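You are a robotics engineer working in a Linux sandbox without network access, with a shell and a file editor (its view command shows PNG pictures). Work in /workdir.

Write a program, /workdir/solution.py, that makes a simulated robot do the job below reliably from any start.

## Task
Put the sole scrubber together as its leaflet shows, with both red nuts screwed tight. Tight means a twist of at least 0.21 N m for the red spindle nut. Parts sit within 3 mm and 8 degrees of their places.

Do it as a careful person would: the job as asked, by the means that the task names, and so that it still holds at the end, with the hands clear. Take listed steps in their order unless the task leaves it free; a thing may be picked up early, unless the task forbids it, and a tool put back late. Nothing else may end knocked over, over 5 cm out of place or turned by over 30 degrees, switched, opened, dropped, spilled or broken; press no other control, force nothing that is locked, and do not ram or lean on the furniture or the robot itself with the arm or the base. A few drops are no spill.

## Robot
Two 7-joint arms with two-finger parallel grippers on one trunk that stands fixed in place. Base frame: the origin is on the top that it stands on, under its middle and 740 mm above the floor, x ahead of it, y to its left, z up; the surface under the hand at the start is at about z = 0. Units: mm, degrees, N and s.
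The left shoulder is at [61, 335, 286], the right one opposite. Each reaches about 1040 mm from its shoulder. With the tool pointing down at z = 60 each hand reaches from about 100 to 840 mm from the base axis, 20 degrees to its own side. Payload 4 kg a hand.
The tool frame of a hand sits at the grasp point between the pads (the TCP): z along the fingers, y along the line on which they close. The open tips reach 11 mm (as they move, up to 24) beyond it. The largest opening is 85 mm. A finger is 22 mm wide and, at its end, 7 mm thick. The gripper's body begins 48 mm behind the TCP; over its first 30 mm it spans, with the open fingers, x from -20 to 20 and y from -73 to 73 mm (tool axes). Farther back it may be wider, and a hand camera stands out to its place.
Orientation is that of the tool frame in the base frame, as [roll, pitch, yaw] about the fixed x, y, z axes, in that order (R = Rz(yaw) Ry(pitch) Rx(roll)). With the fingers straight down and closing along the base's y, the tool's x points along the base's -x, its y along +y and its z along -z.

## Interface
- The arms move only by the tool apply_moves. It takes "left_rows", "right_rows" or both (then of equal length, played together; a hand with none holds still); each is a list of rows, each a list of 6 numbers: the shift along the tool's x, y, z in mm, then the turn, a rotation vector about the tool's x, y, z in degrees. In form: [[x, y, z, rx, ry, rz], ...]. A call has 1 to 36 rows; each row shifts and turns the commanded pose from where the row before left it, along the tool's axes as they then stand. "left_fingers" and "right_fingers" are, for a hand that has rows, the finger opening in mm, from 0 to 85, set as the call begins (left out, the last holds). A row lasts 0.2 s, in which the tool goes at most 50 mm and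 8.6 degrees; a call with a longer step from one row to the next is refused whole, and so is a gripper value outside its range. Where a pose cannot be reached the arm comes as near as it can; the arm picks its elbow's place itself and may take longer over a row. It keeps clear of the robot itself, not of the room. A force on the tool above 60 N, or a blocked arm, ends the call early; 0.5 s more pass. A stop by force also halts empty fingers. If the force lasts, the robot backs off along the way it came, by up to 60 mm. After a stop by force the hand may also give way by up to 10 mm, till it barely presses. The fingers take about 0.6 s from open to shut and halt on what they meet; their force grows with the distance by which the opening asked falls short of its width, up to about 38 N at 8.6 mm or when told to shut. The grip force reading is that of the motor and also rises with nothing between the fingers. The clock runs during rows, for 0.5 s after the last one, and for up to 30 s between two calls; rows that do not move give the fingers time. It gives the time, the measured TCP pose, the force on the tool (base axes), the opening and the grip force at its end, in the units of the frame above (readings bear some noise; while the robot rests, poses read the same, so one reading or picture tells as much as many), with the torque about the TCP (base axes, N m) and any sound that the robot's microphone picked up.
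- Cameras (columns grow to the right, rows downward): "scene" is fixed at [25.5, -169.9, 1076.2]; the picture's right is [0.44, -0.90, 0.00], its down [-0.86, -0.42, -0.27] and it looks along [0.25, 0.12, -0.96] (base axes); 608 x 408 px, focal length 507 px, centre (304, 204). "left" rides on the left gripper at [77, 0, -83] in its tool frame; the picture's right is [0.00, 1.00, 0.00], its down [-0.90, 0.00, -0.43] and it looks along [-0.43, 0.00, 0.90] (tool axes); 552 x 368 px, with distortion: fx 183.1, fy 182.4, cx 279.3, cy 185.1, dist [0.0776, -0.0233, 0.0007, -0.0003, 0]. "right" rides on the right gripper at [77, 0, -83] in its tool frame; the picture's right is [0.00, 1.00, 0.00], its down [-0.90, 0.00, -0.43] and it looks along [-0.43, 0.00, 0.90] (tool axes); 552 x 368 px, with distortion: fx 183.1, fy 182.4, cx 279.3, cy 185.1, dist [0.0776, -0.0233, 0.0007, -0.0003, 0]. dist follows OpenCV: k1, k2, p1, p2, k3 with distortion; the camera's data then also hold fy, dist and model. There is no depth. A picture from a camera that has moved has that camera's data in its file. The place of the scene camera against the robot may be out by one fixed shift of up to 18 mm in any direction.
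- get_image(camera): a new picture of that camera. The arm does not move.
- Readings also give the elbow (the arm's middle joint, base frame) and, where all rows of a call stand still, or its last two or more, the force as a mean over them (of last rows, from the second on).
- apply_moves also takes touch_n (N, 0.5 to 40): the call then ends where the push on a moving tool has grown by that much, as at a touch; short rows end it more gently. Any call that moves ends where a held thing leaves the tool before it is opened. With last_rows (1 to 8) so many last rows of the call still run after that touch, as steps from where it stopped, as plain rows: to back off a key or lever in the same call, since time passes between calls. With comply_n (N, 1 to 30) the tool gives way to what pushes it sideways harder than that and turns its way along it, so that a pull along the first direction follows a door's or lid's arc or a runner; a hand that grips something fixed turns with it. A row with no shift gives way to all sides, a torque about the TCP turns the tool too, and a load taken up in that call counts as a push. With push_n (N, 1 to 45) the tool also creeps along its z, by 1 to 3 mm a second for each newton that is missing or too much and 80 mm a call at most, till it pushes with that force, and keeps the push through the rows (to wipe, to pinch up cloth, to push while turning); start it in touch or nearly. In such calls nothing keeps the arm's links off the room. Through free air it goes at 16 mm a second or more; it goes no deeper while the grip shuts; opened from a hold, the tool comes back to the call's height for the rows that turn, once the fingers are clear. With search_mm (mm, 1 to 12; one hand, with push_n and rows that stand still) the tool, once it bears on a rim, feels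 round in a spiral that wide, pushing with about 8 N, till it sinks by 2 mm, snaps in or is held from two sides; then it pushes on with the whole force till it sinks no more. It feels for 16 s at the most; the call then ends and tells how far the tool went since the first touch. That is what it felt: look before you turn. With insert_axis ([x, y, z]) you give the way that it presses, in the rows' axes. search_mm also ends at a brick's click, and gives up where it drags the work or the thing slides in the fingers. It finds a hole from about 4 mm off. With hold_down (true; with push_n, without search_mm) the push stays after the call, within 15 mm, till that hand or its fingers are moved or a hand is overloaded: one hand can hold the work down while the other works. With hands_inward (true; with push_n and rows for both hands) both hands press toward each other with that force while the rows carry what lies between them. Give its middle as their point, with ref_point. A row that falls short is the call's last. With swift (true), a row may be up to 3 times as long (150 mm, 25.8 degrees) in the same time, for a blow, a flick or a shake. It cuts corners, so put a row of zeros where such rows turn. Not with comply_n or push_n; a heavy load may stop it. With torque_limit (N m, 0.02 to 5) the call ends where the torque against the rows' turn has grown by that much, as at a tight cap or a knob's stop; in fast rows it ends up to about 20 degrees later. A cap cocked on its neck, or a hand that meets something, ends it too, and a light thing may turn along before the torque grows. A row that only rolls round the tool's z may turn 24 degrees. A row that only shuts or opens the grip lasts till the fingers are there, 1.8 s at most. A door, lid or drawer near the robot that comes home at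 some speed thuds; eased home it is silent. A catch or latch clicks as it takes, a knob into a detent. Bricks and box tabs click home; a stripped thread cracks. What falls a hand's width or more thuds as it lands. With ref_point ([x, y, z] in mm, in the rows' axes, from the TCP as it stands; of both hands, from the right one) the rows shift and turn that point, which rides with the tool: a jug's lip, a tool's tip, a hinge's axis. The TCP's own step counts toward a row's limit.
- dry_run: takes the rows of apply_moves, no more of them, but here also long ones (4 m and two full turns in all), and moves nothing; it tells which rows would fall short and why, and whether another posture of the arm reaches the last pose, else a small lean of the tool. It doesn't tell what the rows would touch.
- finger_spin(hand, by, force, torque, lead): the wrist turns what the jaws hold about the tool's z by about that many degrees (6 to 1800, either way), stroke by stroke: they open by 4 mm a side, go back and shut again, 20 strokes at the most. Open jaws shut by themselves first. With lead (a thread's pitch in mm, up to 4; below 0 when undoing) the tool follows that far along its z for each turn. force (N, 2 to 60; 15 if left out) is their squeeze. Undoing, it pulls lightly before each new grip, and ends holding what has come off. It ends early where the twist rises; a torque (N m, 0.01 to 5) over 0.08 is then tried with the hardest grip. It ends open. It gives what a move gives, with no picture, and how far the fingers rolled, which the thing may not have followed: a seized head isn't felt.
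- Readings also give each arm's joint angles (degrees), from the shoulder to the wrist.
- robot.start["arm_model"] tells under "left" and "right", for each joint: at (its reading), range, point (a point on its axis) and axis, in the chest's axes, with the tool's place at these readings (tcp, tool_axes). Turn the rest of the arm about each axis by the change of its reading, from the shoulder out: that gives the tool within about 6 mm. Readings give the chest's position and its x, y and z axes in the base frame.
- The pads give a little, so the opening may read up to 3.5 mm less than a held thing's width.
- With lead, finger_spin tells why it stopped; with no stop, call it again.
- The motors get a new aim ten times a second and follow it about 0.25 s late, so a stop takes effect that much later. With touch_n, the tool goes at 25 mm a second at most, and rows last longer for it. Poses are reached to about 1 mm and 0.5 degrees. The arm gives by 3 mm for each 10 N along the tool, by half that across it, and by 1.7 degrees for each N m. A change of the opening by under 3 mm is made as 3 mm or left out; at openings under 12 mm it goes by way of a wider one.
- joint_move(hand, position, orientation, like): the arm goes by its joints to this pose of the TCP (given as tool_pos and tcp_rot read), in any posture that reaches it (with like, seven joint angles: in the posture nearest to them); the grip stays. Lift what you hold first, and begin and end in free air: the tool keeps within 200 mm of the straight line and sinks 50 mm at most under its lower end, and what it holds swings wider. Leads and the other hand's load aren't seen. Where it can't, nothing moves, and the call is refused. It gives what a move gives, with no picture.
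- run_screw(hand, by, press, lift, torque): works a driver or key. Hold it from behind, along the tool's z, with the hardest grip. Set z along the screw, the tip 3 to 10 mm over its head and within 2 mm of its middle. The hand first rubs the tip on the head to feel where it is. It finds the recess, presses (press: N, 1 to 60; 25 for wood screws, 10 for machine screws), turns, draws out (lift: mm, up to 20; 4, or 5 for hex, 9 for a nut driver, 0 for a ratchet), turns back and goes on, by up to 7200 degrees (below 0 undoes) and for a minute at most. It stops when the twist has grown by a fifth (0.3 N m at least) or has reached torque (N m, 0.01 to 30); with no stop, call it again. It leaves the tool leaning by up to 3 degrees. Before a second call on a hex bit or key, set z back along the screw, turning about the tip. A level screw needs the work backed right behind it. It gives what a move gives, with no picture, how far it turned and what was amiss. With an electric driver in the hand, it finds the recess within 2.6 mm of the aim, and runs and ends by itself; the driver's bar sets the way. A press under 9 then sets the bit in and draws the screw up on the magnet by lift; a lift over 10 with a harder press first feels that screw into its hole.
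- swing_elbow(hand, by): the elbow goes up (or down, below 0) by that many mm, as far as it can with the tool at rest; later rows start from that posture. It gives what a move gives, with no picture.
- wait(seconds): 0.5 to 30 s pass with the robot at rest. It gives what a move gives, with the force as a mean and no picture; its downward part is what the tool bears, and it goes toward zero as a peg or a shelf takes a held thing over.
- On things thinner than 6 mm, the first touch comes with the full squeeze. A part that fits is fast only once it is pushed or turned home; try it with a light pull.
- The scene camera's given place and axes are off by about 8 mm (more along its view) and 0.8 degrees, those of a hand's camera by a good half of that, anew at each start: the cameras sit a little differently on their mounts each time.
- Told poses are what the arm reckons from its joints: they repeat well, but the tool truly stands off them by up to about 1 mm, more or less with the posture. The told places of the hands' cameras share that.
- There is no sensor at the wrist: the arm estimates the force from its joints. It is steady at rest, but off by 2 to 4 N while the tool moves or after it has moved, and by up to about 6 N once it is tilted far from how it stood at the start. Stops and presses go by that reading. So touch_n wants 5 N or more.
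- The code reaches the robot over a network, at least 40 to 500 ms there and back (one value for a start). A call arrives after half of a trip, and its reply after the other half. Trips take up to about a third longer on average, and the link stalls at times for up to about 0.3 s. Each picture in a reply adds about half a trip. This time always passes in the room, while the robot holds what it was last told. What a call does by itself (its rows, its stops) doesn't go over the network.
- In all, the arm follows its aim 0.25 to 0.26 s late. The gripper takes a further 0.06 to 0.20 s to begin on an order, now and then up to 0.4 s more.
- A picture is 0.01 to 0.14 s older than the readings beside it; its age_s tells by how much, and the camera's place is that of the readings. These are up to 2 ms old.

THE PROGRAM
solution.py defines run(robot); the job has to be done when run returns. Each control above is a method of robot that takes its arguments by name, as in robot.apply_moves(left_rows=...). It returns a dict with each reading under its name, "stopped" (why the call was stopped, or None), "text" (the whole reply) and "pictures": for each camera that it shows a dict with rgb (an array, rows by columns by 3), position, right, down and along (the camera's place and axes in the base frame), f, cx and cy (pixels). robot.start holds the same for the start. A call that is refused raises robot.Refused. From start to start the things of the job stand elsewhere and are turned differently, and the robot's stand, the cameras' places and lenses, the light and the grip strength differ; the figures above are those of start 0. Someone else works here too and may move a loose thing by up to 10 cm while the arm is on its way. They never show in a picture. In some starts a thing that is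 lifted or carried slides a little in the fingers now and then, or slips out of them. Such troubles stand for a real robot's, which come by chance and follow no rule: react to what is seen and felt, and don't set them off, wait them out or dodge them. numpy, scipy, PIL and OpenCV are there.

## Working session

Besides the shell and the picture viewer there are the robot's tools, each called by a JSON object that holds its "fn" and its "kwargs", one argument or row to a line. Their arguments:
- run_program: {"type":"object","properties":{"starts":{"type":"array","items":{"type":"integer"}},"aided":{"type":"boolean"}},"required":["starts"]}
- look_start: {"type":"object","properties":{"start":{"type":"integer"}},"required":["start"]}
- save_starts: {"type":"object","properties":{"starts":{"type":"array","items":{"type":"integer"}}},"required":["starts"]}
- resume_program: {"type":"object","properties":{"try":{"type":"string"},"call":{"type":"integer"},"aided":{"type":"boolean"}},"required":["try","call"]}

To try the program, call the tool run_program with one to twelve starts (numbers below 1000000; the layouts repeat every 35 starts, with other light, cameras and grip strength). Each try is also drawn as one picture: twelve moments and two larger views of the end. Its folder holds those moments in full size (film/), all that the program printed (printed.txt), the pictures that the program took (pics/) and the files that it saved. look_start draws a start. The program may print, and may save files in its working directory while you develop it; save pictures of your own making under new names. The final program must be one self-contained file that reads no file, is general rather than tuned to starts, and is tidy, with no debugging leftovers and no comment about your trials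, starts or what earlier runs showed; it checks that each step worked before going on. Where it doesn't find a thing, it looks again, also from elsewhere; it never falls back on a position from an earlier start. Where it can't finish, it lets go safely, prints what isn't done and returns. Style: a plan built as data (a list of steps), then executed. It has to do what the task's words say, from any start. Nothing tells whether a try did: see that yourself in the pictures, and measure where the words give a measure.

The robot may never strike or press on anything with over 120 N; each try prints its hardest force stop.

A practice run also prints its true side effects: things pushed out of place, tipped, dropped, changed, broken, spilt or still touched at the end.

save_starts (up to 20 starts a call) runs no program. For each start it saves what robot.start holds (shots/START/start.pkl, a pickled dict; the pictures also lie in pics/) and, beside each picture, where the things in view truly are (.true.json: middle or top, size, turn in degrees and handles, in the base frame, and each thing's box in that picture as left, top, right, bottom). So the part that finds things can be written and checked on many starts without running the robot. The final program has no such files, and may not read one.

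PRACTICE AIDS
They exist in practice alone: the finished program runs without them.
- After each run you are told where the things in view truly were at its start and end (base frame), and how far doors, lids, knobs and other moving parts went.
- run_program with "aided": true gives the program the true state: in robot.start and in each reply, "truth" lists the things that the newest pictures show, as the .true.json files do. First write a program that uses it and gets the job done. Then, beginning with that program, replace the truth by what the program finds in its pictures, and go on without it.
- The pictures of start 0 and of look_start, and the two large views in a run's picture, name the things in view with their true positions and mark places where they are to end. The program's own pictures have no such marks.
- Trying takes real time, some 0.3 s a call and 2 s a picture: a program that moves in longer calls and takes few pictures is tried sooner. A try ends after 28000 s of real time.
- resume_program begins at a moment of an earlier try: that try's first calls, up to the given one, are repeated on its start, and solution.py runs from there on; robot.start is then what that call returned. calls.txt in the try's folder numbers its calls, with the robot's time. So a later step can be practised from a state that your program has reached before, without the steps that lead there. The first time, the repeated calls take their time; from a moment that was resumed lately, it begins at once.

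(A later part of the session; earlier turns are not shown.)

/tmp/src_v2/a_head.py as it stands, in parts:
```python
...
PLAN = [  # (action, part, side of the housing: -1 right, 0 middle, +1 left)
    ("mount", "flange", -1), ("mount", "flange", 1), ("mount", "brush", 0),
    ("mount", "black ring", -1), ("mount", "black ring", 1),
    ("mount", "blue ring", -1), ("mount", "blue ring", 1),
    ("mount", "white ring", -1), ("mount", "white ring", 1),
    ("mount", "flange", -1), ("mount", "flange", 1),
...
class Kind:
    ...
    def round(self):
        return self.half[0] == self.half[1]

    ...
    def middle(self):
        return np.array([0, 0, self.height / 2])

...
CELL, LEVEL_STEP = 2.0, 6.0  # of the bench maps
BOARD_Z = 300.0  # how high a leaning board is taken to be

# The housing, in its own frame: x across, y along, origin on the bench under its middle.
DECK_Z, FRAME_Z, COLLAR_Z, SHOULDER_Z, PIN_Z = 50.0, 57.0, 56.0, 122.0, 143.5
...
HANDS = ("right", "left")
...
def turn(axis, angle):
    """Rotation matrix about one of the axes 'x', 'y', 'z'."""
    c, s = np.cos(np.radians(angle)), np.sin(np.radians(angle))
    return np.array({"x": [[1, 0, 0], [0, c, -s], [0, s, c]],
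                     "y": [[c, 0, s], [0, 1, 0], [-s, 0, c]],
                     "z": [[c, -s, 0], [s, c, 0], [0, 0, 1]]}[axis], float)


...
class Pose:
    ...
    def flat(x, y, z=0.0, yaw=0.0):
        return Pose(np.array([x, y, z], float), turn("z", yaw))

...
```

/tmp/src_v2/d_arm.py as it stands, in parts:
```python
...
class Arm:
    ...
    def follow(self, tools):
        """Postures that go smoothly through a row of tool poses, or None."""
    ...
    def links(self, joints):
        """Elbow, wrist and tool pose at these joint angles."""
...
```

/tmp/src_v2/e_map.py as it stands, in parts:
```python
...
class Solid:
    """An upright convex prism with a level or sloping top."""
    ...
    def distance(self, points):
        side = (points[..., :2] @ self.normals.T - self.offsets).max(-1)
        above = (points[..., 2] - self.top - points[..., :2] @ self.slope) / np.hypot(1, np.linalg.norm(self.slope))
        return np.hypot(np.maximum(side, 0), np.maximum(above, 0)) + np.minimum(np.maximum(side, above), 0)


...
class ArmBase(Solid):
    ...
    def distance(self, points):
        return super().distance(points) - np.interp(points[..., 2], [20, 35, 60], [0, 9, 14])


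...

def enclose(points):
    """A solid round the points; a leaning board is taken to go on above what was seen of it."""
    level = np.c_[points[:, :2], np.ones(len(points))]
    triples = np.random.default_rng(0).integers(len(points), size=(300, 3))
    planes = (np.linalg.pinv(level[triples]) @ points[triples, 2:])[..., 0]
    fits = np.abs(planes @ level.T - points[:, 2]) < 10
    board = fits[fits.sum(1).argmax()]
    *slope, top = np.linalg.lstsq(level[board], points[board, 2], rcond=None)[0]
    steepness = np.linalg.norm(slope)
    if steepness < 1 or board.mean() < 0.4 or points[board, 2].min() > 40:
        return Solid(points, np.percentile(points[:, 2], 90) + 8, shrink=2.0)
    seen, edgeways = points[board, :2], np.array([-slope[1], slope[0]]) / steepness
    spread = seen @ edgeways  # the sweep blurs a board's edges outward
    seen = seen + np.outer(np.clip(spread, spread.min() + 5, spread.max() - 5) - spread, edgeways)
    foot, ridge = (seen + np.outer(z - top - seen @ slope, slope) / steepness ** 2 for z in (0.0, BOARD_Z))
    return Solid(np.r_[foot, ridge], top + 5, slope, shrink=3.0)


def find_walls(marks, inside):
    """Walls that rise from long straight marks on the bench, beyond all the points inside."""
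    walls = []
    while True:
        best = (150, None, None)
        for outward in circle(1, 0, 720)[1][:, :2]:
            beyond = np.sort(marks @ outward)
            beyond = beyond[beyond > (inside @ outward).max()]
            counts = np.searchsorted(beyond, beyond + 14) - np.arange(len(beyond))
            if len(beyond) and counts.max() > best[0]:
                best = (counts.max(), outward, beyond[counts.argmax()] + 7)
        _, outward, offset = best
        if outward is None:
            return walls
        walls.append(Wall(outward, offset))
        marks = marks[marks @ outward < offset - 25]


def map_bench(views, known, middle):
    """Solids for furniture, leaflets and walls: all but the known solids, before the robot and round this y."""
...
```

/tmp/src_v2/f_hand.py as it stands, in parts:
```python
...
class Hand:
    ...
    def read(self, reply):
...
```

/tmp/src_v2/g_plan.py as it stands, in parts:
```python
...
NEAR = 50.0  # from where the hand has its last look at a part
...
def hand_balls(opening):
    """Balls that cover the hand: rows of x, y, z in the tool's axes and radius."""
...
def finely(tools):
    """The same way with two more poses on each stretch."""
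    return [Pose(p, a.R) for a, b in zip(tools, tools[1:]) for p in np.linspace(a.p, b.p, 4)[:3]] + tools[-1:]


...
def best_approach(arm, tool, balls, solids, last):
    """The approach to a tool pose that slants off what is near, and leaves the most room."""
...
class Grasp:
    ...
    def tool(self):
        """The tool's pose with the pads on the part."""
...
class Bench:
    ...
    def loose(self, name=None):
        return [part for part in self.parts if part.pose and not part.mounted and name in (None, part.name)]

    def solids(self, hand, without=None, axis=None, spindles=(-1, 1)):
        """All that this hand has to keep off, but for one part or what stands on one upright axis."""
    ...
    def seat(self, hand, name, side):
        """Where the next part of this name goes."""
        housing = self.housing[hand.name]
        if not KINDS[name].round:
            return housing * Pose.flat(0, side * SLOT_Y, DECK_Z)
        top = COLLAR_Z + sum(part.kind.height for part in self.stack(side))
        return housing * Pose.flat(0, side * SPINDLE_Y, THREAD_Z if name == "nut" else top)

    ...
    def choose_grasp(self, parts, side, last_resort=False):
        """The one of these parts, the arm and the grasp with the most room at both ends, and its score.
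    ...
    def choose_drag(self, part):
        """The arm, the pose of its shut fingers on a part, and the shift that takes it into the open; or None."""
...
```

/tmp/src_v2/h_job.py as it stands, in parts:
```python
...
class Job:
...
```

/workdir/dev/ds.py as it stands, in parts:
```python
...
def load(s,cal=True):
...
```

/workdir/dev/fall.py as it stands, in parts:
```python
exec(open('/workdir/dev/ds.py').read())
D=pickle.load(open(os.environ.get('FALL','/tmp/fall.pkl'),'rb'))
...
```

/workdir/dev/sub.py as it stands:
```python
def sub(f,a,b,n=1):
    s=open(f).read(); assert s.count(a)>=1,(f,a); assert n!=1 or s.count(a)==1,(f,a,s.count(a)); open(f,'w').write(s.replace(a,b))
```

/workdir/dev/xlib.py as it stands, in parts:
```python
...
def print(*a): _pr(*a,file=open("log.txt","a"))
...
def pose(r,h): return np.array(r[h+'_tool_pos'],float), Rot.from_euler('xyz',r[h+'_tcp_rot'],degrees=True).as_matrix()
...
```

```bash
cd /workdir; cp -r src /tmp/src_v2_check; diff -rq src /tmp/src_v2; cat > /tmp/ed.py <<'E'
exec(open('dev/sub.py').read())
s=open('src/e_map.py').read()
a=s.index('def enclose(points):'); b=s.index('def find_walls')
new='''def enclose(points):
    """A solid round the points; a leaning board is taken to go on above what was seen of it."""
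    places, heights = points[:, :2], points[:, 2]
    rise, board = np.c_[np.ones(len(points)), heights], np.ones(len(points), bool)
    for band in (40, 25, 18, 15):  # the sweep blurs places more than heights, so the place is fitted to the height
        line = np.linalg.lstsq(rise[board], places[board], rcond=None)[0]
        scatter = places - rise @ line
        inward, edgeways = np.linalg.eigh(scatter[board].T @ scatter[board])[1].T
        board = np.abs(scatter @ inward) < band
    lean = line[1] @ inward
    if abs(lean) > 1 or board.mean() < 0.5 or heights[board].min() > 40 or heights[board].max() < 60:
        return Solid(points, np.percentile(heights, 90) + 8, shrink=2.0)
    inward, lean, spread = inward * np.sign(lean), np.clip(abs(lean), *BOARD_LEANS), places[board] @ edgeways
    foot = np.mean(places[board] @ inward - lean * heights[board]) - 3
    corners = [depth * inward + edge * edgeways
               for depth, edge in product((foot, foot + lean * BOARD_Z), (spread.min() + 8, spread.max() - 8))]
    return Solid(corners, -foot / lean, inward / lean)


'''
open('src/e_map.py','w').write(s[:a]+new+s[b:])
sub('src/a_head.py','BOARD_Z = 300.0  # how high a leaning board is taken to be\n','BOARD_Z = 300.0  # how high a leaning board is taken to be\nBOARD_LEANS = (0.1, 0.58)  # the least and the most that it is taken to go back for each mm of height\n')
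E
python /tmp/ed.py; cat > /tmp/b4.py <<'E'
exec(open('/workdir/dev/ds.py').read())
old={}
src=open('/tmp/src_v2/e_map.py').read(); exec(src[src.index('def enclose(points):'):src.index('def find_walls')].replace('def enclose','def enclose_old'))
st=pickle.load(open('/workdir/shots/0/start.pkl','rb'))
class R: start=st
TR={0:(630,-35,-90),1:(627,-25,-89),2:(570,28,-91),3:(623,-36,-90),4:(631,-2,-90),8:(582,-170,-90),10:(627,3,-93),14:(634,1,-90),15:(632,-20,-90),16:(623,8,-93),17:(582,-70,-90),18:(582,-70,-90),19:(619,-150,-90)}
def setup(run,fn=None):
    p,yaw,P=pickle.load(open(f'/tmp/pts/{run}.pkl','rb'))
    job=Job(R); b=job.bench; b.housing={h:Pose.flat(p[0],p[1],0,yaw) for h in HANDS}
    for n,pp,RR in pickle.load(open(f'/tmp/parts/{run}.pkl','rb')):
        next(x for x in b.parts if x.name==n and not x.pose).pose=Pose(pp,RR)
    global sweep_heights, enclose
    keep=enclose
    sweep_heights=lambda *a:P
    if fn: enclose=fn
    b.others=map_bench(None,b.solids(job.hands[0]),p[1]); enclose=keep
    return job
def tell(S):
    if np.any(S.slope):
        k=np.linalg.norm(S.slope); d=S.slope/k; ym=S.middle[1]
        x=lambda z:((z-S.top)/k-d[1]*ym)/d[0]
        return f"B k{k:.2f} x0 {x(0):.0f} x200 {x(200):.0f} y{S.corners[:,1].min():.0f}..{S.corners[:,1].max():.0f}"
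    return f"flat{S.top:.0f} {S.corners.min(0).round()}..{S.corners.max(0).round()}".replace('.]',']').replace('. ',' ')
E
cat > /tmp/b5.py <<'E'
exec(open('/tmp/b4.py').read())
for fn in sorted(glob.glob('/tmp/parts/*.pkl'),key=lambda f:int(f.split('start')[1][:-4])%35):
    run=os.path.basename(fn)[:-4]; L=int(run.split('start')[1])%35
    j=setup(run); S=[s for s in j.bench.others if not isinstance(s,Wall)]
    t=TR.get(L); print(L,run,f'true x0 {t[0]-96} y{t[1]-210}..{t[1]+210}' if t else '', ' | '.join(tell(s) for s in sorted(S,key=lambda s:s.middle[1])))
E
sleep 420; cat /tmp/mp?.log | wc -l; python /tmp/b5.py
```

```text
44
0 040_start140 true x0 534 y-245..175 B k1.72 x0 528 x200 644 y-249..180 | flat140 [332 356]..[440 560] | B k1.73 x0 531 x200 646 y330..532 | flat44 [188 352]..[332 676] | B k1.79 x0 531 x200 642 y577..669
0 048_start350 true x0 534 y-245..175 B k1.72 x0 529 x200 645 y-250..180 | B k1.72 x0 531 x200 647 y332..528 | flat140 [316 356]..[444 568] | flat44 [184 352]..[332 676] | B k1.93 x0 532 x200 636 y588..669
1 040_start141 true x0 531 y-235..185 B k1.72 x0 852 x200 707 y-239..-33 | B k1.72 x0 526 x200 642 y-241..193 | B k1.74 x0 531 x200 646 y332..532 | flat140 [328 360]..[440 584] | flat44 [188 352]..[332 676] | B k1.98 x0 531 x200 632 y580..668
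1 048_start351 true x0 531 y-235..185 B k1.72 x0 526 x200 642 y-240..197 | B k1.74 x0 533 x200 648 y303..528 | flat140 [332 360]..[440 552] | flat38 [188 352]..[336 676] | B k1.99 x0 534 x200 634 y588..669
2 048_start352 true x0 474 y-182..238 B k1.72 x0 469 x200 585 y-186..245 | flat140 [256 400]..[388 540] | B k1.73 x0 482 x200 597 y366..584 | flat44 [132 400]..[276 676] | B k2.55 x0 400 x200 321 y490..663
2 043_start142 true x0 474 y-182..238 B k1.72 x0 469 x200 585 y-182..245 | flat140 [260 400]..[388 544] | B k1.74 x0 481 x200 596 y376..580 | flat50 [132 396]..[308 676] | B k2.18 x0 395 x200 302 y491..662
3 043_start143 true x0 527 y-246..174 flat110 [ 692 -144]..[784 -40] | B k1.75 x0 521 x200 636 y-249..181 | B k1.74 x0 530 x200 644 y331..528 | flat140 [332 352]..[440 548] | flat44 [184 352]..[332 676] | B k1.96 x0 532 x200 634 y577..669
8 047_start148 true x0 486 y-380..40 B k1.72 x0 480 x200 596 y-387..49 | B k1.77 x0 481 x200 594 y173..393 | flat140 [280 205]..[392 501] | flat44 [132 209]..[252 537] | B k1.81 x0 482 x200 593 y426..608
10 043_start80 true x0 531 y-207..213 B k1.72 x0 527 x200 643 y-213..238 | B k1.79 x0 533 x200 644 y332..532 | flat146 [316 356]..[444 576] | flat44 [188 356]..[332 676] | B k2.02 x0 533 x200 632 y579..668
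11 043_start81  B k1.72 x0 521 x200 637 y-357..95 | flat86 [ 688 -132]..[836  -8] | B k1.72 x0 529 x200 645 y332..528 | flat140 [316 352]..[440 548] | flat45 [184 356]..[332 676] | B k1.74 x0 527 x200 642 y577..669
12 040_start117  B k1.72 x0 522 x200 638 y-243..193 | flat140 [316 352]..[440 576] | B k1.72 x0 531 x200 647 y332..528 | flat44 [184 352]..[332 676] | B k1.86 x0 530 x200 638 y580..669
12 043_start82  B k1.73 x0 522 x200 637 y-239..193 | B k1.75 x0 531 x200 646 y330..532 | flat140 [332 352]..[444 564] | flat44 [188 352]..[332 676] | B k1.74 x0 530 x200 646 y574..670
13 040_start118  flat122 [ 668 -164]..[836   0] | B k1.72 x0 525 x200 641 y-233..196 | flat140 [320 408]..[436 544] | B k1.72 x0 532 x200 648 y378..584 | flat50 [188 400]..[336 620]
13 043_start83  flat122 [ 668 -108]..[808  -4] | B k1.72 x0 524 x200 640 y-229..196 | flat146 [336 408]..[436 540] | B k1.72 x0 531 x200 647 y373..581 | flat44 [188 400]..[340 668]
14 040_start119 true x0 538 y-209..211 B k1.72 x0 533 x200 649 y-212..224 | B k1.72 x0 532 x200 648 y331..528 | flat140 [316 352]..[444 564] | flat44 [188 352]..[336 676] | B k2.20 x0 536 x200 627 y591..674
14 043_start84 true x0 538 y-209..211 flat104 [ 700 -208]..[ 812 -168] | B k1.72 x0 533 x200 649 y-216..212 | B k1.77 x0 534 x200 647 y331..528 | flat140 [324 356]..[440 592] | flat38 [188 356]..[336 676] | B k1.72 x0 532 x200 648 y578..669
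15 043_start85 true x0 536 y-230..190 B k1.72 x0 530 x200 646 y-237..196 | flat140 [328 352]..[440 584] | B k1.80 x0 533 x200 644 y335..528 | flat38 [188 356]..[332 676] | B k1.72 x0 530 x200 646 y575..670
15 040_start120 true x0 536 y-230..190 B k1.72 x0 528 x200 644 y-232..193 | B k1.74 x0 530 x200 645 y329..528 | flat140 [332 352]..[440 584] | flat44 [188 352]..[332 676] | B k1.83 x0 529 x200 638 y578..670
16 043_start86 true x0 527 y-202..218 B k1.72 x0 522 x200 638 y-205..225 | flat140 [332 400]..[436 548] | B k1.72 x0 531 x200 647 y378..580 | flat50 [184 400]..[344 676]
16 040_start121 true x0 527 y-202..218 B k1.72 x0 521 x200 637 y-208..226 | flat146 [320 400]..[436 548] | B k1.72 x0 529 x200 645 y377..581 | flat56 [184 400]..[336 624]
17 040_start122 true x0 486 y-280..140 B k1.72 x0 481 x200 597 y-288..148 | flat140 [268 308]..[404 544] | flat44 [136 304]..[264 620] | B k1.77 x0 481 x200 594 y284..668
17 043_start87 true x0 486 y-280..140 B k1.72 x0 479 x200 595 y-297..148 | B k1.84 x0 483 x200 591 y284..488 | flat146 [272 308]..[404 540] | flat44 [136 304]..[260 620] | B k10.00 x0 370 x200 391 y458..613 | B k1.72 x0 480 x200 596 y531..669
18 043_start88 true x0 486 y-280..140 B k1.72 x0 479 x200 595 y-284..152 | B k1.80 x0 482 x200 593 y282..492 | flat146 [272 304]..[404 544] | flat44 [136 300]..[276 568] | B k10.00 x0 358 x200 379 y498..667 | B k1.89 x0 484 x200 590 y529..670
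18 040_start123 true x0 486 y-280..140 B k1.72 x0 481 x200 597 y-289..153 | B k1.77 x0 482 x200 595 y267..494 | flat44 [136 308]..[276 532] | flat146 [272 308]..[404 588] | B k1.77 x0 481 x200 593 y531..669
18 047_start158 true x0 486 y-280..140 B k1.72 x0 479 x200 595 y-288..152 | flat146 [276 308]..[400 548] | flat44 [132 304]..[260 636] | B k1.82 x0 484 x200 593 y268..668 | B k10.00 x0 373 x200 352 y483..667
19 043_start89 true x0 523 y-360..60 flat32 [ 200 -575]..[ 468 -563] | B k1.72 x0 516 x200 632 y-364..65 | B k1.74 x0 530 x200 645 y231..426 | flat140 [188 257]..[448 589] | flat56 [536 509]..[568 641]
19 040_start124 true x0 523 y-360..60 B k1.72 x0 518 x200 634 y-363..70 | B k1.75 x0 531 x200 646 y233..426 | flat146 [328 258]..[444 530] | flat44 [184 254]..[320 598] | flat56 [536 510]..[572 646]
20 046_start20  B k1.72 x0 530 x200 646 y-237..200 | B k1.86 x0 533 x200 641 y304..528 | flat140 [332 352]..[444 576] | flat44 [188 352]..[332 676] | B k1.91 x0 531 x200 636 y578..669
21 046_start21  B k1.72 x0 481 x200 597 y-256..204 | B k1.82 x0 483 x200 592 y332..536 | flat56 [132 352]..[284 564] | flat140 [268 352]..[400 676] | B k1.72 x0 480 x200 596 y583..670
22 046_start22  B k1.72 x0 532 x200 648 y-236..196 | flat140 [328 352]..[440 600] | B k1.75 x0 530 x200 645 y332..535 | flat44 [184 356]..[332 676] | B k1.81 x0 530 x200 641 y581..669
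23 046_start23  B k1.72 x0 519 x200 635 y-340..102 | flat146 [ 84 -28]..[188  52] | B k1.73 x0 531 x200 647 y230..429 | flat140 [328 256]..[444 532] | flat38 [188 256]..[336 592] | B k1.92 x0 533 x200 638 y512..633
24 046_start24  B k1.72 x0 528 x200 644 y-355..104 | B k1.72 x0 528 x200 644 y299..531 | flat140 [316 352]..[440 552] | flat50 [184 352]..[332 676] | B k1.79 x0 528 x200 640 y581..669
25 046_start25  B k1.72 x0 518 x200 634 y-421..17 | B k1.75 x0 530 x200 645 y231..425 | flat146 [328 253]..[444 545] | flat44 [188 257]..[336 597] | B k2.51 x0 537 x200 616 y514..634
26 046_start26  B k1.72 x0 529 x200 645 y-236..208 | flat120 [668  36]..[824 156] | flat140 [332 352]..[440 576] | B k1.77 x0 531 x200 645 y329..532 | flat44 [188 352]..[336 676] | B k1.78 x0 530 x200 642 y578..669
27 046_start27  B k1.72 x0 520 x200 636 y-263..181 | B k1.79 x0 532 x200 644 y272..476 | flat140 [328 304]..[444 568] | flat38 [188 304]..[332 636] | B k1.84 x0 532 x200 641 y528..669
28 046_start28  B k1.72 x0 526 x200 642 y-255..182 | flat140 [332 352]..[440 576] | B k1.79 x0 532 x200 644 y335..531 | flat44 [188 356]..[332 676] | B k2.05 x0 534 x200 631 y595..671
29 046_start29  B k1.72 x0 523 x200 639 y-161..273 | flat140 [320 400]..[444 580] | B k1.72 x0 533 x200 649 y372..581 | flat44 [192 400]..[344 672]
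30 046_start30  B k1.72 x0 481 x200 597 y-189..244 | flat140 [272 400]..[388 544] | B k1.78 x0 483 x200 596 y378..584 | flat44 [132 400]..[308 676] | B k3.80 x0 391 x200 337 y489..660
31 047_start66  B k1.73 x0 517 x200 632 y-537..-104 | flat140 [328  55]..[436 363] | flat38 [188  63]..[328 395] | B k1.72 x0 530 x200 646 y31..461 | flat32 [308 627]..[476 647]
31 047_start31  B k1.74 x0 518 x200 633 y-539..-106 | flat140 [328  54]..[468 362] | flat38 [192  62]..[328 394] | B k1.72 x0 531 x200 647 y29..460
31 046_start31  B k1.72 x0 517 x200 633 y-559..-106 | flat140 [336  58]..[440 178] | B k1.72 x0 528 x200 644 y28..226 | flat170 [568 106]..[644 230] | flat38 [192  66]..[328 318] | flat140 [336 210]..[432 358] | flat38 [200 254]..[240 370] | B k1.72 x0 535 x200 651 y275..422 | flat62 [392 590]..[440 642]
32 048_start32  B k1.72 x0 528 x200 644 y-264..165 | flat140 [332 352]..[440 580] | B k1.81 x0 532 x200 642 y332..528 | flat44 [184 356]..[332 676] | B k2.02 x0 531 x200 630 y578..669
33 048_start33  B k1.72 x0 473 x200 589 y-289..196 | flat146 [276 308]..[396 540] | flat44 [136 300]..[264 624] | B k1.75 x0 481 x200 595 y268..668 | flat38 [336 440]..[396 664]
34 048_start34  B k1.72 x0 480 x200 596 y-185..244 | flat146 [260 400]..[388 544] | B k1.87 x0 484 x200 592 y372..581 | flat50 [132 404]..[304 676] | B k10.00 x0 380 x200 400 y499..666
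```

```bash
cd /workdir; ls shots/2/pics; python - <<'E'
import json
j=json.load(open('/workdir/shots/2/pics/000_scene.true.json'))
L=j if isinstance(j,list) else j.get('things',j)
for t in L: print(t['name'],t['centre'],t['size'],t.get('yaw'))
E
python -c "
import cv2
i=cv2.imread('/workdir/shots/2/pics/000_scene.png'); cv2.imwrite('/workdir/viz/s2.png',cv2.resize(i,None,fx=2,fy=2))"
```

```text
000_left.json
000_left.png
000_left.true.json
000_right.json
000_right.png
000_right.true.json
000_scene.json
000_scene.png
000_scene.true.json
black brush ring [117.0, 142.0, 9.0] [55.0, 55.0, 18.0] 104.0
blue brush ring [326.0, 242.0, 9.0] [55.0, 55.0, 18.0] -3.0
white brush ring [434.0, 320.0, 9.0] [55.0, 55.0, 18.0] 105.0
flange [216.0, 59.0, 5.0] [40.0, 40.0, 9.0] -108.0
flange [92.0, 47.0, 5.0] [40.0, 40.0, 9.0] 37.0
splash guard [290.0, 368.0, 31.0] [18.0, 90.0, 62.0] -2.0
black brush ring [413.0, -267.0, 9.0] [55.0, 55.0, 18.0] 55.0
blue brush ring [356.0, -163.0, 9.0] [55.0, 55.0, 18.0] 13.0
white brush ring [222.0, -188.0, 9.0] [55.0, 55.0, 18.0] 164.0
flange [435.0, -166.0, 5.0] [40.0, 40.0, 9.0] 92.0
flange [256.0, -325.0, 5.0] [40.0, 40.0, 9.0] -77.0
splash guard [141.0, -61.0, 31.0] [18.0, 90.0, 62.0] 140.0
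flat sole brush [247.0, -96.0, 16.0] [50.0, 90.0, 32.0] 77.0
red spindle nut [188.0, 144.0, 7.0] [30.0, 30.0, 14.0] 41.0
red spindle nut [562.0, -257.0, 7.0] [30.0, 30.0, 14.0] -156.0
scrubber leaflet [570.0, 28.0, 133.0] [420.0, 193.0, 265.0] -91.0
```

View /workdir/viz/s2.png

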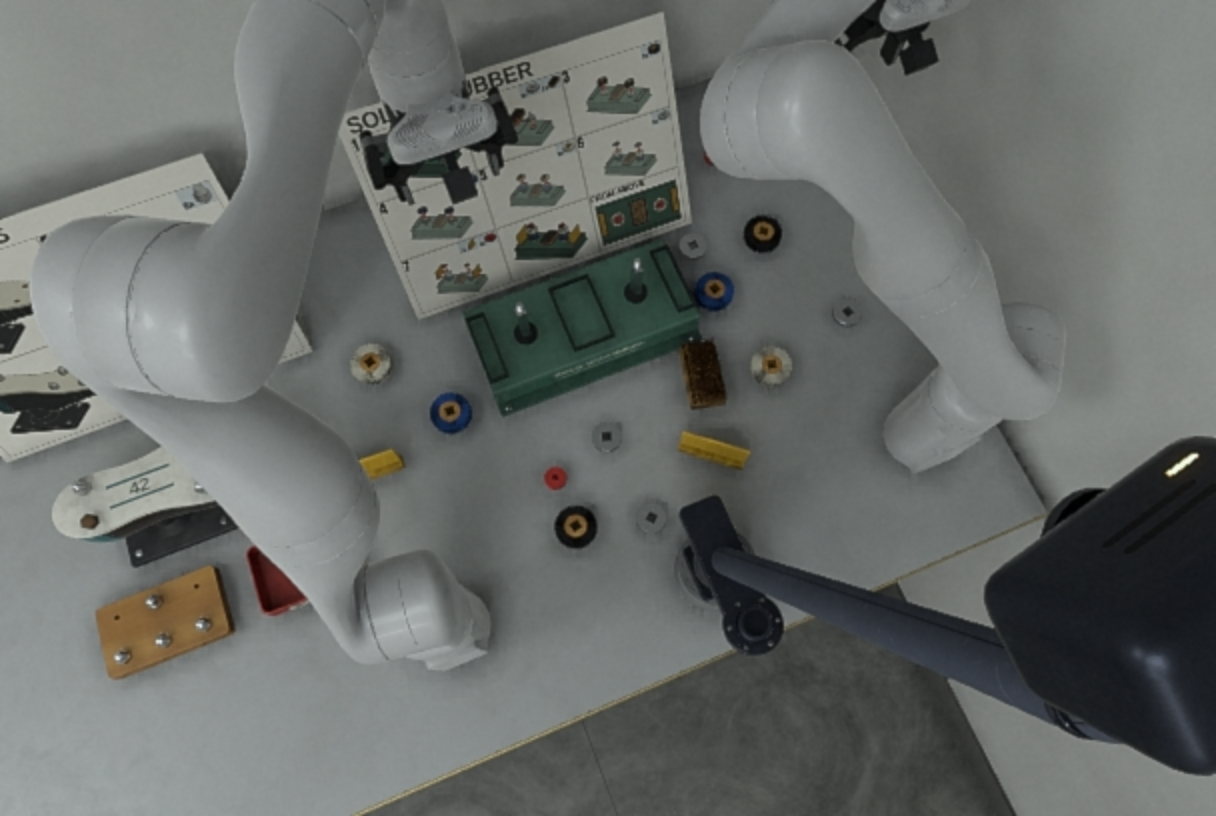

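```bash
cd /workdir; cat > /tmp/ed.py <<'E'
exec(open('dev/sub.py').read())
s=open('src/e_map.py').read()
a=s.index('def enclose(points):'); b=s.index('def find_walls')
new='''def enclose(points):
    """A solid round the points; a board that leans away from the robot is taken to go on above what was seen of it."""
    places, heights = points[:, :2], points[:, 2]
    rise, board = np.c_[np.ones(len(points)), heights], np.ones(len(points), bool)
    for band in (40, 25, 18, 15):  # the sweep blurs places more than heights, so the place is fitted to the height
        line = np.linalg.lstsq(rise[board], places[board], rcond=None)[0]
        scatter = places - rise @ line
        away, edgeways = np.linalg.eigh(scatter[board].T @ scatter[board])[1].T
        board = np.abs(scatter @ away) < band
    away = away * np.sign(away @ places.mean(0))
    lean = line[1] @ away
    if not 0.3 < lean < 1 or board.mean() < 0.5 or heights[board].min() > 40 or heights[board].max() < 60:
        return Solid(points, np.percentile(heights, 90) + 8, shrink=2.0)
    lean, spread = min(lean, BOARD_LEAN), places[board] @ edgeways
    foot = np.mean(places[board] @ away - lean * heights[board]) - 3
    corners = product((foot, foot + lean * BOARD_Z), (spread.min() + 8, spread.max() - 8))
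    return Solid([depth * away + edge * edgeways for depth, edge in corners], -foot / lean, away / lean)


'''
open('src/e_map.py','w').write(s[:a]+new+s[b:])
sub('src/a_head.py','''BOARD_Z = 300.0  # how high a leaning board is taken to be
BOARD_LEANS = (0.1, 0.58)  # the least and the most that it is taken to go back for each mm of height
''','''BOARD_Z, BOARD_LEAN = 300.0, 0.58  # how high a leaning board is taken to be, and the most that it goes back per mm
''')
E
python /tmp/ed.py; cat /tmp/mp?.log | awk '$2!=15'; cat /tmp/mp?.log | wc -l;  python /tmp/b5.py | sed 's/| flat\(44\|38\|50\|45\|56\|140\|146\) \[[1-3][0-9][0-9] *[0-9]*\]..\[[0-9 ]*\] *//g'
```

```text
48
0 040_start140 true x0 534 y-245..175 B k1.72 x0 528 x200 644 y-249..180 | B k1.73 x0 531 x200 646 y330..532 | B k1.79 x0 531 x200 642 y577..669
0 048_start350 true x0 534 y-245..175 B k1.72 x0 529 x200 645 y-250..180 | B k1.72 x0 531 x200 647 y332..528 | B k1.93 x0 532 x200 636 y588..669
1 040_start141 true x0 531 y-235..185 flat86 [ 680 -160]..[836 -48] | B k1.72 x0 526 x200 642 y-241..193 | B k1.74 x0 531 x200 646 y332..532 | B k1.98 x0 531 x200 632 y580..668
1 048_start351 true x0 531 y-235..185 B k1.72 x0 526 x200 642 y-240..197 | B k1.74 x0 533 x200 648 y303..528 | B k1.99 x0 534 x200 634 y588..669
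2 048_start352 true x0 474 y-182..238 B k1.72 x0 469 x200 585 y-186..245 | B k1.73 x0 482 x200 597 y366..584 | flat74 [348 496]..[400 668]
2 043_start142 true x0 474 y-182..238 B k1.72 x0 469 x200 585 y-182..245 | B k1.74 x0 481 x200 596 y376..580 | flat67 [348 496]..[400 668]
3 043_start143 true x0 527 y-246..174 flat110 [ 692 -144]..[784 -40] | B k1.75 x0 521 x200 636 y-249..181 | B k1.74 x0 530 x200 644 y331..528 | B k1.96 x0 532 x200 634 y577..669
3 048_start353 true x0 527 y-246..174 B k1.72 x0 522 x200 638 y-248..185 | B k1.72 x0 530 x200 646 y327..532 | B k2.07 x0 532 x200 629 y584..668
4 048_start354 true x0 535 y-212..208 B k1.72 x0 530 x200 646 y-220..220 | B k1.78 x0 531 x200 644 y332..528 | B k1.83 x0 528 x200 637 y579..669
5 048_start355  B k1.72 x0 528 x200 644 y-236..204 | B k1.79 x0 532 x200 644 y330..528 | B k2.24 x0 536 x200 625 y588..670
6 048_start356  B k1.72 x0 537 x200 653 y-208..220 | B k1.72 x0 530 x200 647 y336..531 | B k1.72 x0 528 x200 644 y596..668
8 047_start148 true x0 486 y-380..40 B k1.72 x0 480 x200 596 y-387..49 | B k1.77 x0 481 x200 594 y173..393 | B k1.81 x0 482 x200 593 y426..608
10 043_start80 true x0 531 y-207..213 B k1.72 x0 527 x200 643 y-213..238 | B k1.79 x0 533 x200 644 y332..532 | B k2.02 x0 533 x200 632 y579..668
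11 043_start81  B k1.72 x0 521 x200 637 y-357..95 | flat86 [ 688 -132]..[836  -8] | B k1.72 x0 529 x200 645 y332..528 | B k1.74 x0 527 x200 642 y577..669
12 040_start117  B k1.72 x0 522 x200 638 y-243..193 | B k1.72 x0 531 x200 647 y332..528 | B k1.86 x0 530 x200 638 y580..669
12 043_start82  B k1.73 x0 522 x200 637 y-239..193 | B k1.75 x0 531 x200 646 y330..532 | B k1.74 x0 530 x200 646 y574..670
13 040_start118  flat122 [ 668 -164]..[836   0] | B k1.72 x0 525 x200 641 y-233..196 | B k1.72 x0 532 x200 648 y378..584 
13 043_start83  flat122 [ 668 -108]..[808  -4] | B k1.72 x0 524 x200 640 y-229..196 | B k1.72 x0 531 x200 647 y373..581 
14 040_start119 true x0 538 y-209..211 B k1.72 x0 533 x200 649 y-212..224 | B k1.72 x0 532 x200 648 y331..528 | B k2.20 x0 536 x200 627 y591..674
14 043_start84 true x0 538 y-209..211 flat104 [ 700 -208]..[ 812 -168] | B k1.72 x0 533 x200 649 y-216..212 | B k1.77 x0 534 x200 647 y331..528 | B k1.72 x0 532 x200 648 y578..669
15 043_start85 true x0 536 y-230..190 B k1.72 x0 530 x200 646 y-237..196 | B k1.80 x0 533 x200 644 y335..528 | B k1.72 x0 530 x200 646 y575..670
15 040_start120 true x0 536 y-230..190 B k1.72 x0 528 x200 644 y-232..193 | B k1.74 x0 530 x200 645 y329..528 | B k1.83 x0 529 x200 638 y578..670
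16 043_start86 true x0 527 y-202..218 B k1.72 x0 522 x200 638 y-205..225 | B k1.72 x0 531 x200 647 y378..580 
16 040_start121 true x0 527 y-202..218 B k1.72 x0 521 x200 637 y-208..226 | B k1.72 x0 529 x200 645 y377..581 
17 040_start122 true x0 486 y-280..140 B k1.72 x0 481 x200 597 y-288..148 | B k1.77 x0 481 x200 594 y284..668
17 043_start87 true x0 486 y-280..140 B k1.72 x0 479 x200 595 y-297..148 | B k1.84 x0 483 x200 591 y284..488 | flat68 [336 448]..[396 616] | B k1.72 x0 480 x200 596 y531..669
18 043_start88 true x0 486 y-280..140 B k1.72 x0 479 x200 595 y-284..152 | B k1.80 x0 482 x200 593 y282..492 | flat68 [336 492]..[396 668] | B k1.89 x0 484 x200 590 y529..670
18 040_start123 true x0 486 y-280..140 B k1.72 x0 481 x200 597 y-289..153 | B k1.77 x0 482 x200 595 y267..494 | B k1.77 x0 481 x200 593 y531..669
18 047_start158 true x0 486 y-280..140 B k1.72 x0 479 x200 595 y-288..152 | B k1.82 x0 484 x200 593 y268..668 | flat74 [336 480]..[396 676]
19 043_start89 true x0 523 y-360..60 flat32 [ 200 -575]..[ 468 -563] | B k1.72 x0 516 x200 632 y-364..65 | B k1.74 x0 530 x200 645 y231..426 | flat56 [536 509]..[568 641]
19 040_start124 true x0 523 y-360..60 B k1.72 x0 518 x200 634 y-363..70 | B k1.75 x0 531 x200 646 y233..426 | flat56 [536 510]..[572 646]
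20 046_start20  B k1.72 x0 530 x200 646 y-237..200 | B k1.86 x0 533 x200 641 y304..528 | B k1.91 x0 531 x200 636 y578..669
21 046_start21  B k1.72 x0 481 x200 597 y-256..204 | B k1.82 x0 483 x200 592 y332..536 | B k1.72 x0 480 x200 596 y583..670
22 046_start22  B k1.72 x0 532 x200 648 y-236..196 | B k1.75 x0 530 x200 645 y332..535 | B k1.81 x0 530 x200 641 y581..669
23 046_start23  B k1.72 x0 519 x200 635 y-340..102 | flat146 [ 84 -28]..[188  52] | B k1.73 x0 531 x200 647 y230..429 | B k1.92 x0 533 x200 638 y512..633
24 046_start24  B k1.72 x0 528 x200 644 y-355..104 | B k1.72 x0 528 x200 644 y299..531 | B k1.79 x0 528 x200 640 y581..669
25 046_start25  B k1.72 x0 518 x200 634 y-421..17 | B k1.75 x0 530 x200 645 y231..425 | B k2.51 x0 537 x200 616 y514..634
26 046_start26  B k1.72 x0 529 x200 645 y-236..208 | flat120 [668  36]..[824 156] | B k1.77 x0 531 x200 645 y329..532 | B k1.78 x0 530 x200 642 y578..669
27 046_start27  B k1.72 x0 520 x200 636 y-263..181 | B k1.79 x0 532 x200 644 y272..476 | B k1.84 x0 532 x200 641 y528..669
28 046_start28  B k1.72 x0 526 x200 642 y-255..182 | B k1.79 x0 532 x200 644 y335..531 | B k2.05 x0 534 x200 631 y595..671
29 046_start29  B k1.72 x0 523 x200 639 y-161..273 | B k1.72 x0 533 x200 649 y372..581 
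30 046_start30  B k1.72 x0 481 x200 597 y-189..244 | B k1.78 x0 483 x200 596 y378..584 | flat68 [352 496]..[400 668]
31 047_start66  B k1.73 x0 517 x200 632 y-537..-104 | B k1.72 x0 530 x200 646 y31..461 | flat32 [308 627]..[476 647]
31 047_start31  B k1.74 x0 518 x200 633 y-539..-106 | B k1.72 x0 531 x200 647 y29..460
31 046_start31  B k1.72 x0 517 x200 633 y-559..-106 | B k1.72 x0 528 x200 644 y28..226 | flat170 [568 106]..[644 230] | B k1.72 x0 535 x200 651 y275..422 | flat62 [392 590]..[440 642]
32 048_start32  B k1.72 x0 528 x200 644 y-264..165 | B k1.81 x0 532 x200 642 y332..528 | B k2.02 x0 531 x200 630 y578..669
33 048_start33  B k1.72 x0 473 x200 589 y-289..196 | B k1.75 x0 481 x200 595 y268..668 
34 048_start34  B k1.72 x0 480 x200 596 y-185..244 | B k1.87 x0 484 x200 592 y372..581 | flat64 [352 492]..[400 672]
```

```bash
cd /workdir; cat > /tmp/b6.py <<'E'
exec(open('/tmp/b4.py').read())
def trueboard(x0,y0,y1,yaw=0):
    d=turn('z',yaw)[:2,0]; e=turn('z',yaw)[:2,1]; c=np.array([x0,(y0+y1)/2])
    f=c@d
    return Solid([c+a*d+b*(y1-y0)/2*e for a in (0,153) for b in (-1,1)],-f/0.577,d/0.577)
k=int(sys.argv[1]); seen=set()
runs=[]
for fn in sorted(glob.glob('/tmp/parts/*.pkl'),key=lambda f:(int(f.split('start')[1][:-4])%35,-int(os.path.basename(f)[:3]))):
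    run=os.path.basename(fn)[:-4]; L=int(run.split('start')[1])%35
    if L not in seen: runs.append((L,run)); seen.add(L)
for L,run in runs[k::2]:
    t0=time.time()
    job=setup(run); b=job.bench
    boards=[s for s in b.others if np.any(s.slope)]
    out=[]
    for action,name,side in PLAN:
        if action!='mount': continue
        g,score=b.choose_grasp(b.loose(name),side)
        if not g:
            part=b.loose(name)[0]; dr=b.choose_drag(part)
            out.append(f"{name} NOGRASP at{part.pose.p[:2].round()} drag={bool(dr)}"); 
        else:
            part=g.part; sol=b.solids(g.hand,part)
            way=best_approach(g.hand.arm,g.tool(),hand_balls(g.opening),sol,NEAR)
            post=g.hand.arm.follow(finely(way))
            def gap(balls,post): 
                pts=[g.hand.arm.links(j)[2](balls[:,:3]) for j in post]
                return min((s.distance(p)-balls[:,3]).min() for s in boards for p in pts)
            c=gap(hand_balls(g.opening),post); c85=gap(hand_balls(85),post[:1])
            if min(c,c85)<8: out.append(f"{name} at{part.pose.p[:2].round()} {g.hand.name} yaw{g.yaw:.0f} lean{g.lean} sp{g.spare} gap{c:.0f} gap85 {c85:.0f} sc{score:.0f}")
        part.pose,part.mounted=b.seat(job.hands[0],name,side),True
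    print(L,run,f'{time.time()-t0:.0f}s',' | '.join(out),flush=True)
E
(OMP_NUM_THREADS=1 python /tmp/b6.py 0 > /tmp/b60.log 2>&1 &) ; OMP_NUM_THREADS=1 timeout 560 python /tmp/b6.py 1 > /tmp/b61.log 2>&1; sleep 10; cat /tmp/b6?.log | sort -n
```

```text
0 048_start350 17s 
1 048_start351 29s 
2 048_start352 32s flange at[ 435. -166.] right yaw315 lean10 sp16.0 gap7 gap85 70 sc1
3 048_start353 15s 
4 048_start354 16s 
5 048_start355 14s white ring at[595. 267.] left yaw55 lean0 sp16.0 gap8 gap85 49 sc8
6 048_start356 14s 
7 048_start357 23s black ring at[568. 179.] left yaw275 lean-10 sp16.0 gap7 gap85 42 sc0
8 047_start148 24s blue ring at[417. 260.] right yaw320 lean40 sp16.0 gap3 gap85 56 sc-10
10 043_start80 15s guard at[626. 270.] right yaw-185 lean60 sp16.0 gap-0 gap85 47 sc-24
11 043_start81 16s 
12 043_start82 15s 
13 043_start83 19s 
14 043_start84 13s 
15 043_start85 15s 
16 043_start86 13s 
17 043_start87 15s 
18 047_start158 24s white ring NOGRASP at[620. 219.] drag=False
19 043_start89 13s 
20 046_start20 14s 
21 046_start21 16s 
22 046_start22 21s blue ring at[647. 268.] left yaw30 lean0 sp16.0 gap-2 gap85 44 sc-18
23 046_start23 17s 
24 046_start24 13s 
25 046_start25 16s 
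26 046_start26 20s 
27 046_start27 17s 
28 046_start28 13s 
29 046_start29 18s white ring at[611. 319.] left yaw55 lean0 sp16.0 gap-2 gap85 55 sc-14
30 046_start30 15s 
31 048_start381 21s 
32 048_start32 13s 
34 048_start34 14s 
```

```bash
cd /workdir; cat /tmp/b6?.log | wc -l; cat > /tmp/b7.py <<'E'
exec(open('/tmp/b4.py').read())
rec=[]
def spy(points):
    places, heights = points[:, :2], points[:, 2]
    rise, board = np.c_[np.ones(len(points)), heights], np.ones(len(points), bool)
    for band in (40, 25, 18, 15):
        line = np.linalg.lstsq(rise[board], places[board], rcond=None)[0]
        scatter = places - rise @ line
        away, edgeways = np.linalg.eigh(scatter[board].T @ scatter[board])[1].T
        board = np.abs(scatter @ away) < band
    S=enc(points)
    if np.any(S.slope): rec.append((points[board],edgeways*np.sign(edgeways[1]),S))
    return S
enc=enclose
E_={}
for fn in sorted(glob.glob('/tmp/parts/*.pkl'),key=lambda f:int(f.split('start')[1][:-4])%35):
    run=os.path.basename(fn)[:-4]; L=int(run.split('start')[1])%35
    rec.clear(); setup(run,spy); rec.sort(key=lambda r:r[0][:,1].mean())
    def edges(P,e,v):
        s=P[:,:2]@e; z=P[:,2]
        if v=='min': return s.min(),s.max()
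        if v=='z30': return s[z>30].min(),s[z>30].max()
        if v=='k8': s=np.sort(s); return s[8],s[-9]
        if v=='k15': s=np.sort(s); return s[15],s[-16]
        if v=='z30k4': s=np.sort(s[z>30]); return s[4],s[-5]
    line=''
    for v in ('min','z30','k8','k15','z30k4'):
        P,e,S=rec[0]; a,b=edges(P,e,v)
        if L in TR:
            c=np.array(TR[L][:2])@e
            c=(np.array(TR[L][:2])+turn('z',TR[L][2]+90)[:2,0]*-50)@e
            ex=(c-210-a,b-c-210); E_.setdefault(v,[]).extend(ex); line+=f' {v} {ex[0]:3.0f} {ex[1]:3.0f}'
        else: line+=f' {v} w+{b-a-420:3.0f}  '
        P,e,S=rec[1]; a,b=edges(P,e,v); line+=f' s{a-P[:,0].mean()*e[0]:4.0f} |'
    print(f'{L:2d}',run[:3],line)
for v,x in E_.items(): print(v,np.percentile(x,[0,10,50,90,100]))
E
python /tmp/b7.py
```

```text
34
 0 040  min  11  13 s 324 | z30  11  13 s 324 | k8  11   9 s 328 | k15   7   9 s 328 | z30k4  11   9 s 328 |
 0 048  min  12  13 s 324 | z30  11  13 s 324 | k8  11   9 s 328 | k15  10   5 s 332 | z30k4  11   9 s 328 |
 1 040  min  12  16 s 324 | z30  12  16 s 324 | k8   8  12 s 328 | k15   8   8 s 332 | z30k4  12  12 s 328 |
 1 048  min  12  20 s 296 | z30  12  20 s 296 | k8   8  12 s 328 | k15   8  12 s 332 | z30k4  12  16 s 328 |
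 2 048  min  11  13 s 360 | z30  11  13 s 360 | k8   7   9 s 372 | k15   7   5 s 376 | z30k4  11   9 s 368 |
 2 043  min   7  13 s 368 | z30   7  13 s 368 | k8   7   9 s 372 | k15   3   5 s 376 | z30k4   7   9 s 372 |
 3 043  min  10  14 s 324 | z30  10  14 s 324 | k8  10  10 s 328 | k15   6   6 s 332 | z30k4  10  10 s 324 |
 3 048  min  10  18 s 320 | z30  10  14 s 320 | k8  10  10 s 328 | k15   6  10 s 328 | z30k4  10  10 s 328 |
 4 048  min  16  20 s 324 | z30  16  20 s 324 | k8  12   8 s 332 | k15  12   8 s 332 | z30k4  12  12 s 328 |
 5 048  min w+ 36   s 324 | z30 w+ 36   s 324 | k8 w+ 20   s 328 | k15 w+ 12   s 332 | z30k4 w+ 20   s 328 |
 6 048  min w+ 24   s 328 | z30 w+ 24   s 331 | k8 w+ 20   s 331 | k15 w+ 20   s 332 | z30k4 w+ 20   s 331 |
 7 048  min w+ 77   s 223 | z30 w+ 77   s 227 | k8 w+ 65   s 227 | k15 w+ 57   s 231 | z30k4 w+ 72   s 227 |
 8 047  min  15  17 s 165 | z30  15  17 s 165 | k8  11  13 s 173 | k15   7   9 s 177 | z30k4  11  13 s 173 |
10 043  min  11  28 s 324 | z30  11  28 s 324 | k8   8  11 s 328 | k15   6   8 s 332 | z30k4   8  12 s 328 |
11 043  min w+ 44   s 324 | z30 w+ 31   s 324 | k8 w+ 24   s 328 | k15 w+ 20   s 328 | z30k4 w+ 25   s 328 |
12 040  min w+ 28   s 324 | z30 w+ 28   s 328 | k8 w+ 20   s 328 | k15 w+ 13   s 332 | z30k4 w+ 21   s 328 |
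12 043  min w+ 25   s 324 | z30 w+ 25   s 324 | k8 w+ 20   s 328 | k15 w+ 19   s 328 | z30k4 w+ 21   s 328 |
13 040  min w+ 24   s 372 | z30 w+ 24   s 372 | k8 w+ 12   s 376 | k15 w+  8   s 376 | z30k4 w+ 12   s 372 |
13 043  min w+ 20   s 368 | z30 w+ 20   s 368 | k8 w+  8   s 375 | k15 w+  7   s 376 | z30k4 w+ 12   s 372 |
14 040  min  11  21 s 324 | z30  11  21 s 324 | k8   7   9 s 328 | k15   7   9 s 328 | z30k4   7   9 s 328 |
14 043  min  15   9 s 324 | z30  15   9 s 324 | k8  11   9 s 328 | k15  11   5 s 328 | z30k4  11   9 s 328 |
15 043  min  14  14 s 328 | z30  14  14 s 328 | k8  10  10 s 332 | k15  10   6 s 332 | z30k4  10  10 s 328 |
15 040  min  10  10 s 324 | z30  10  10 s 324 | k8   6   6 s 328 | k15   6   2 s 328 | z30k4  10  10 s 324 |
16 043  min   8  10 s 372 | z30   8  10 s 372 | k8   5   6 s 376 | k15   3   3 s 376 | z30k4   5   7 s 372 |
16 040  min  11  11 s 372 | z30   9  11 s 372 | k8   7   7 s 376 | k15   3   3 s 376 | z30k4   6   7 s 372 |
17 040  min  16  16 s 276 | z30  16  16 s 276 | k8  12  12 s 280 | k15  12   8 s 280 | z30k4  12  12 s 276 |
17 043  min  24  16 s 276 | z30  24  16 s 276 | k8  16  12 s 280 | k15  12  12 s 284 | z30k4  20  16 s 280 |
18 043  min  12  20 s 276 | z30  12  20 s 276 | k8  12  12 s 280 | k15   8   8 s 280 | z30k4  12  12 s 276 |
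18 040  min  16  20 s 260 | z30  16  20 s 260 | k8  16  12 s 268 | k15  12  12 s 280 | z30k4  16  16 s 264 |
18 047  min  16  20 s 260 | z30  16  20 s 260 | k8  16  12 s 264 | k15  12  12 s 276 | z30k4  16  12 s 260 |
19 043  min  11  13 s 224 | z30  11   9 s 224 | k8  11   5 s 228 | k15   7   1 s 229 | z30k4  11   5 s 225 |
19 040  min  10  18 s 226 | z30  10  18 s 226 | k8   6  14 s 230 | k15   6  10 s 230 | z30k4   6  14 s 230 |
20 046  min w+ 32   s 296 | z30 w+ 32   s 296 | k8 w+ 20   s 324 | k15 w+ 16   s 328 | z30k4 w+ 28   s 304 |
21 046  min w+ 56   s 324 | z30 w+ 20   s 324 | k8 w+ 20   s 328 | k15 w+ 12   s 332 | z30k4 w+ 12   s 328 |
22 046  min w+ 28   s 324 | z30 w+ 20   s 327 | k8 w+ 16   s 328 | k15 w+ 16   s 328 | z30k4 w+ 20   s 328 |
23 046  min w+ 32   s 224 | z30 w+ 30   s 224 | k8 w+ 24   s 228 | k15 w+ 20   s 229 | z30k4 w+ 24   s 225 |
24 046  min w+ 50   s 291 | z30 w+ 32   s 291 | k8 w+ 31   s 300 | k15 w+ 26   s 328 | z30k4 w+ 25   s 299 |
25 046  min w+ 31   s 224 | z30 w+ 28   s 224 | k8 w+ 23   s 225 | k15 w+ 16   s 229 | z30k4 w+ 20   s 225 |
26 046  min w+ 40   s 324 | z30 w+ 32   s 324 | k8 w+ 24   s 328 | k15 w+ 16   s 328 | z30k4 w+ 24   s 328 |
27 046  min w+ 33   s 264 | z30 w+ 33   s 264 | k8 w+ 24   s 276 | k15 w+ 20   s 276 | z30k4 w+ 25   s 276 |
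28 046  min w+ 29   s 328 | z30 w+ 29   s 328 | k8 w+ 21   s 332 | k15 w+ 19   s 332 | z30k4 w+ 24   s 328 |
29 046  min w+ 24   s 368 | z30 w+ 24   s 368 | k8 w+ 15   s 373 | k15 w+ 13   s 376 | z30k4 w+ 17   s 372 |
30 046  min w+ 28   s 372 | z30 w+ 28   s 372 | k8 w+ 20   s 376 | k15 w+ 12   s 376 | z30k4 w+ 20   s 372 |
31 047  min w+ 28   s  24 | z30 w+ 28   s  27 | k8 w+ 16   s  28 | k15 w+ 12   s  32 | z30k4 w+ 20   s  28 |
31 047  min w+ 28   s  22 | z30 w+ 28   s  22 | k8 w+ 16   s  26 | k15 w+ 12   s  30 | z30k4 w+ 20   s  26 |
31 046  min w+ 48   s  21 | z30 w+ 20   s  21 | k8 w+ 20   s  25 | k15 w+  8   s  26 | z30k4 w+  4   s  22 |
31 048  min w+ 24   s  24 | z30 w+ 24   s  24 | k8 w+ 16   s  28 | k15 w+ 12   s  28 | z30k4 w+ 20   s  28 |
32 048  min w+ 24   s 324 | z30 w+ 24   s 324 | k8 w+ 16   s 328 | k15 w+ 16   s 332 | z30k4 w+ 20   s 328 |
33 048  min w+ 73   s 260 | z30 w+ 31   s 260 | k8 w+ 27   s 264 | k15 w+ 21   s 272 | z30k4 w+ 25   s 260 |
34 049  min w+ 20   s 368 | z30 w+ 20   s 368 | k8 w+ 12   s 372 | k15 w+ 12   s 376 | z30k4 w+ 12   s 372 |
34 048  min w+ 24   s 364 | z30 w+ 24   s 364 | k8 w+ 16   s 372 | k15 w+ 12   s 376 | z30k4 w+ 16   s 372 |
34 049  min w+ 24   s 364 | z30 w+ 24   s 364 | k8 w+ 16   s 372 | k15 w+ 12   s 372 | z30k4 w+ 16   s 372 |
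min [ 7.46 10.18 13.42 20.01 28.24]
z30 [ 7.24  9.74 13.42 20.01 28.24]
k8 [ 4.66  6.36  9.99 12.39 16.05]
k15 [ 0.74  3.27  7.92 11.9  12.08]
z30k4 [ 4.8   6.86 10.93 15.87 20.05]
```

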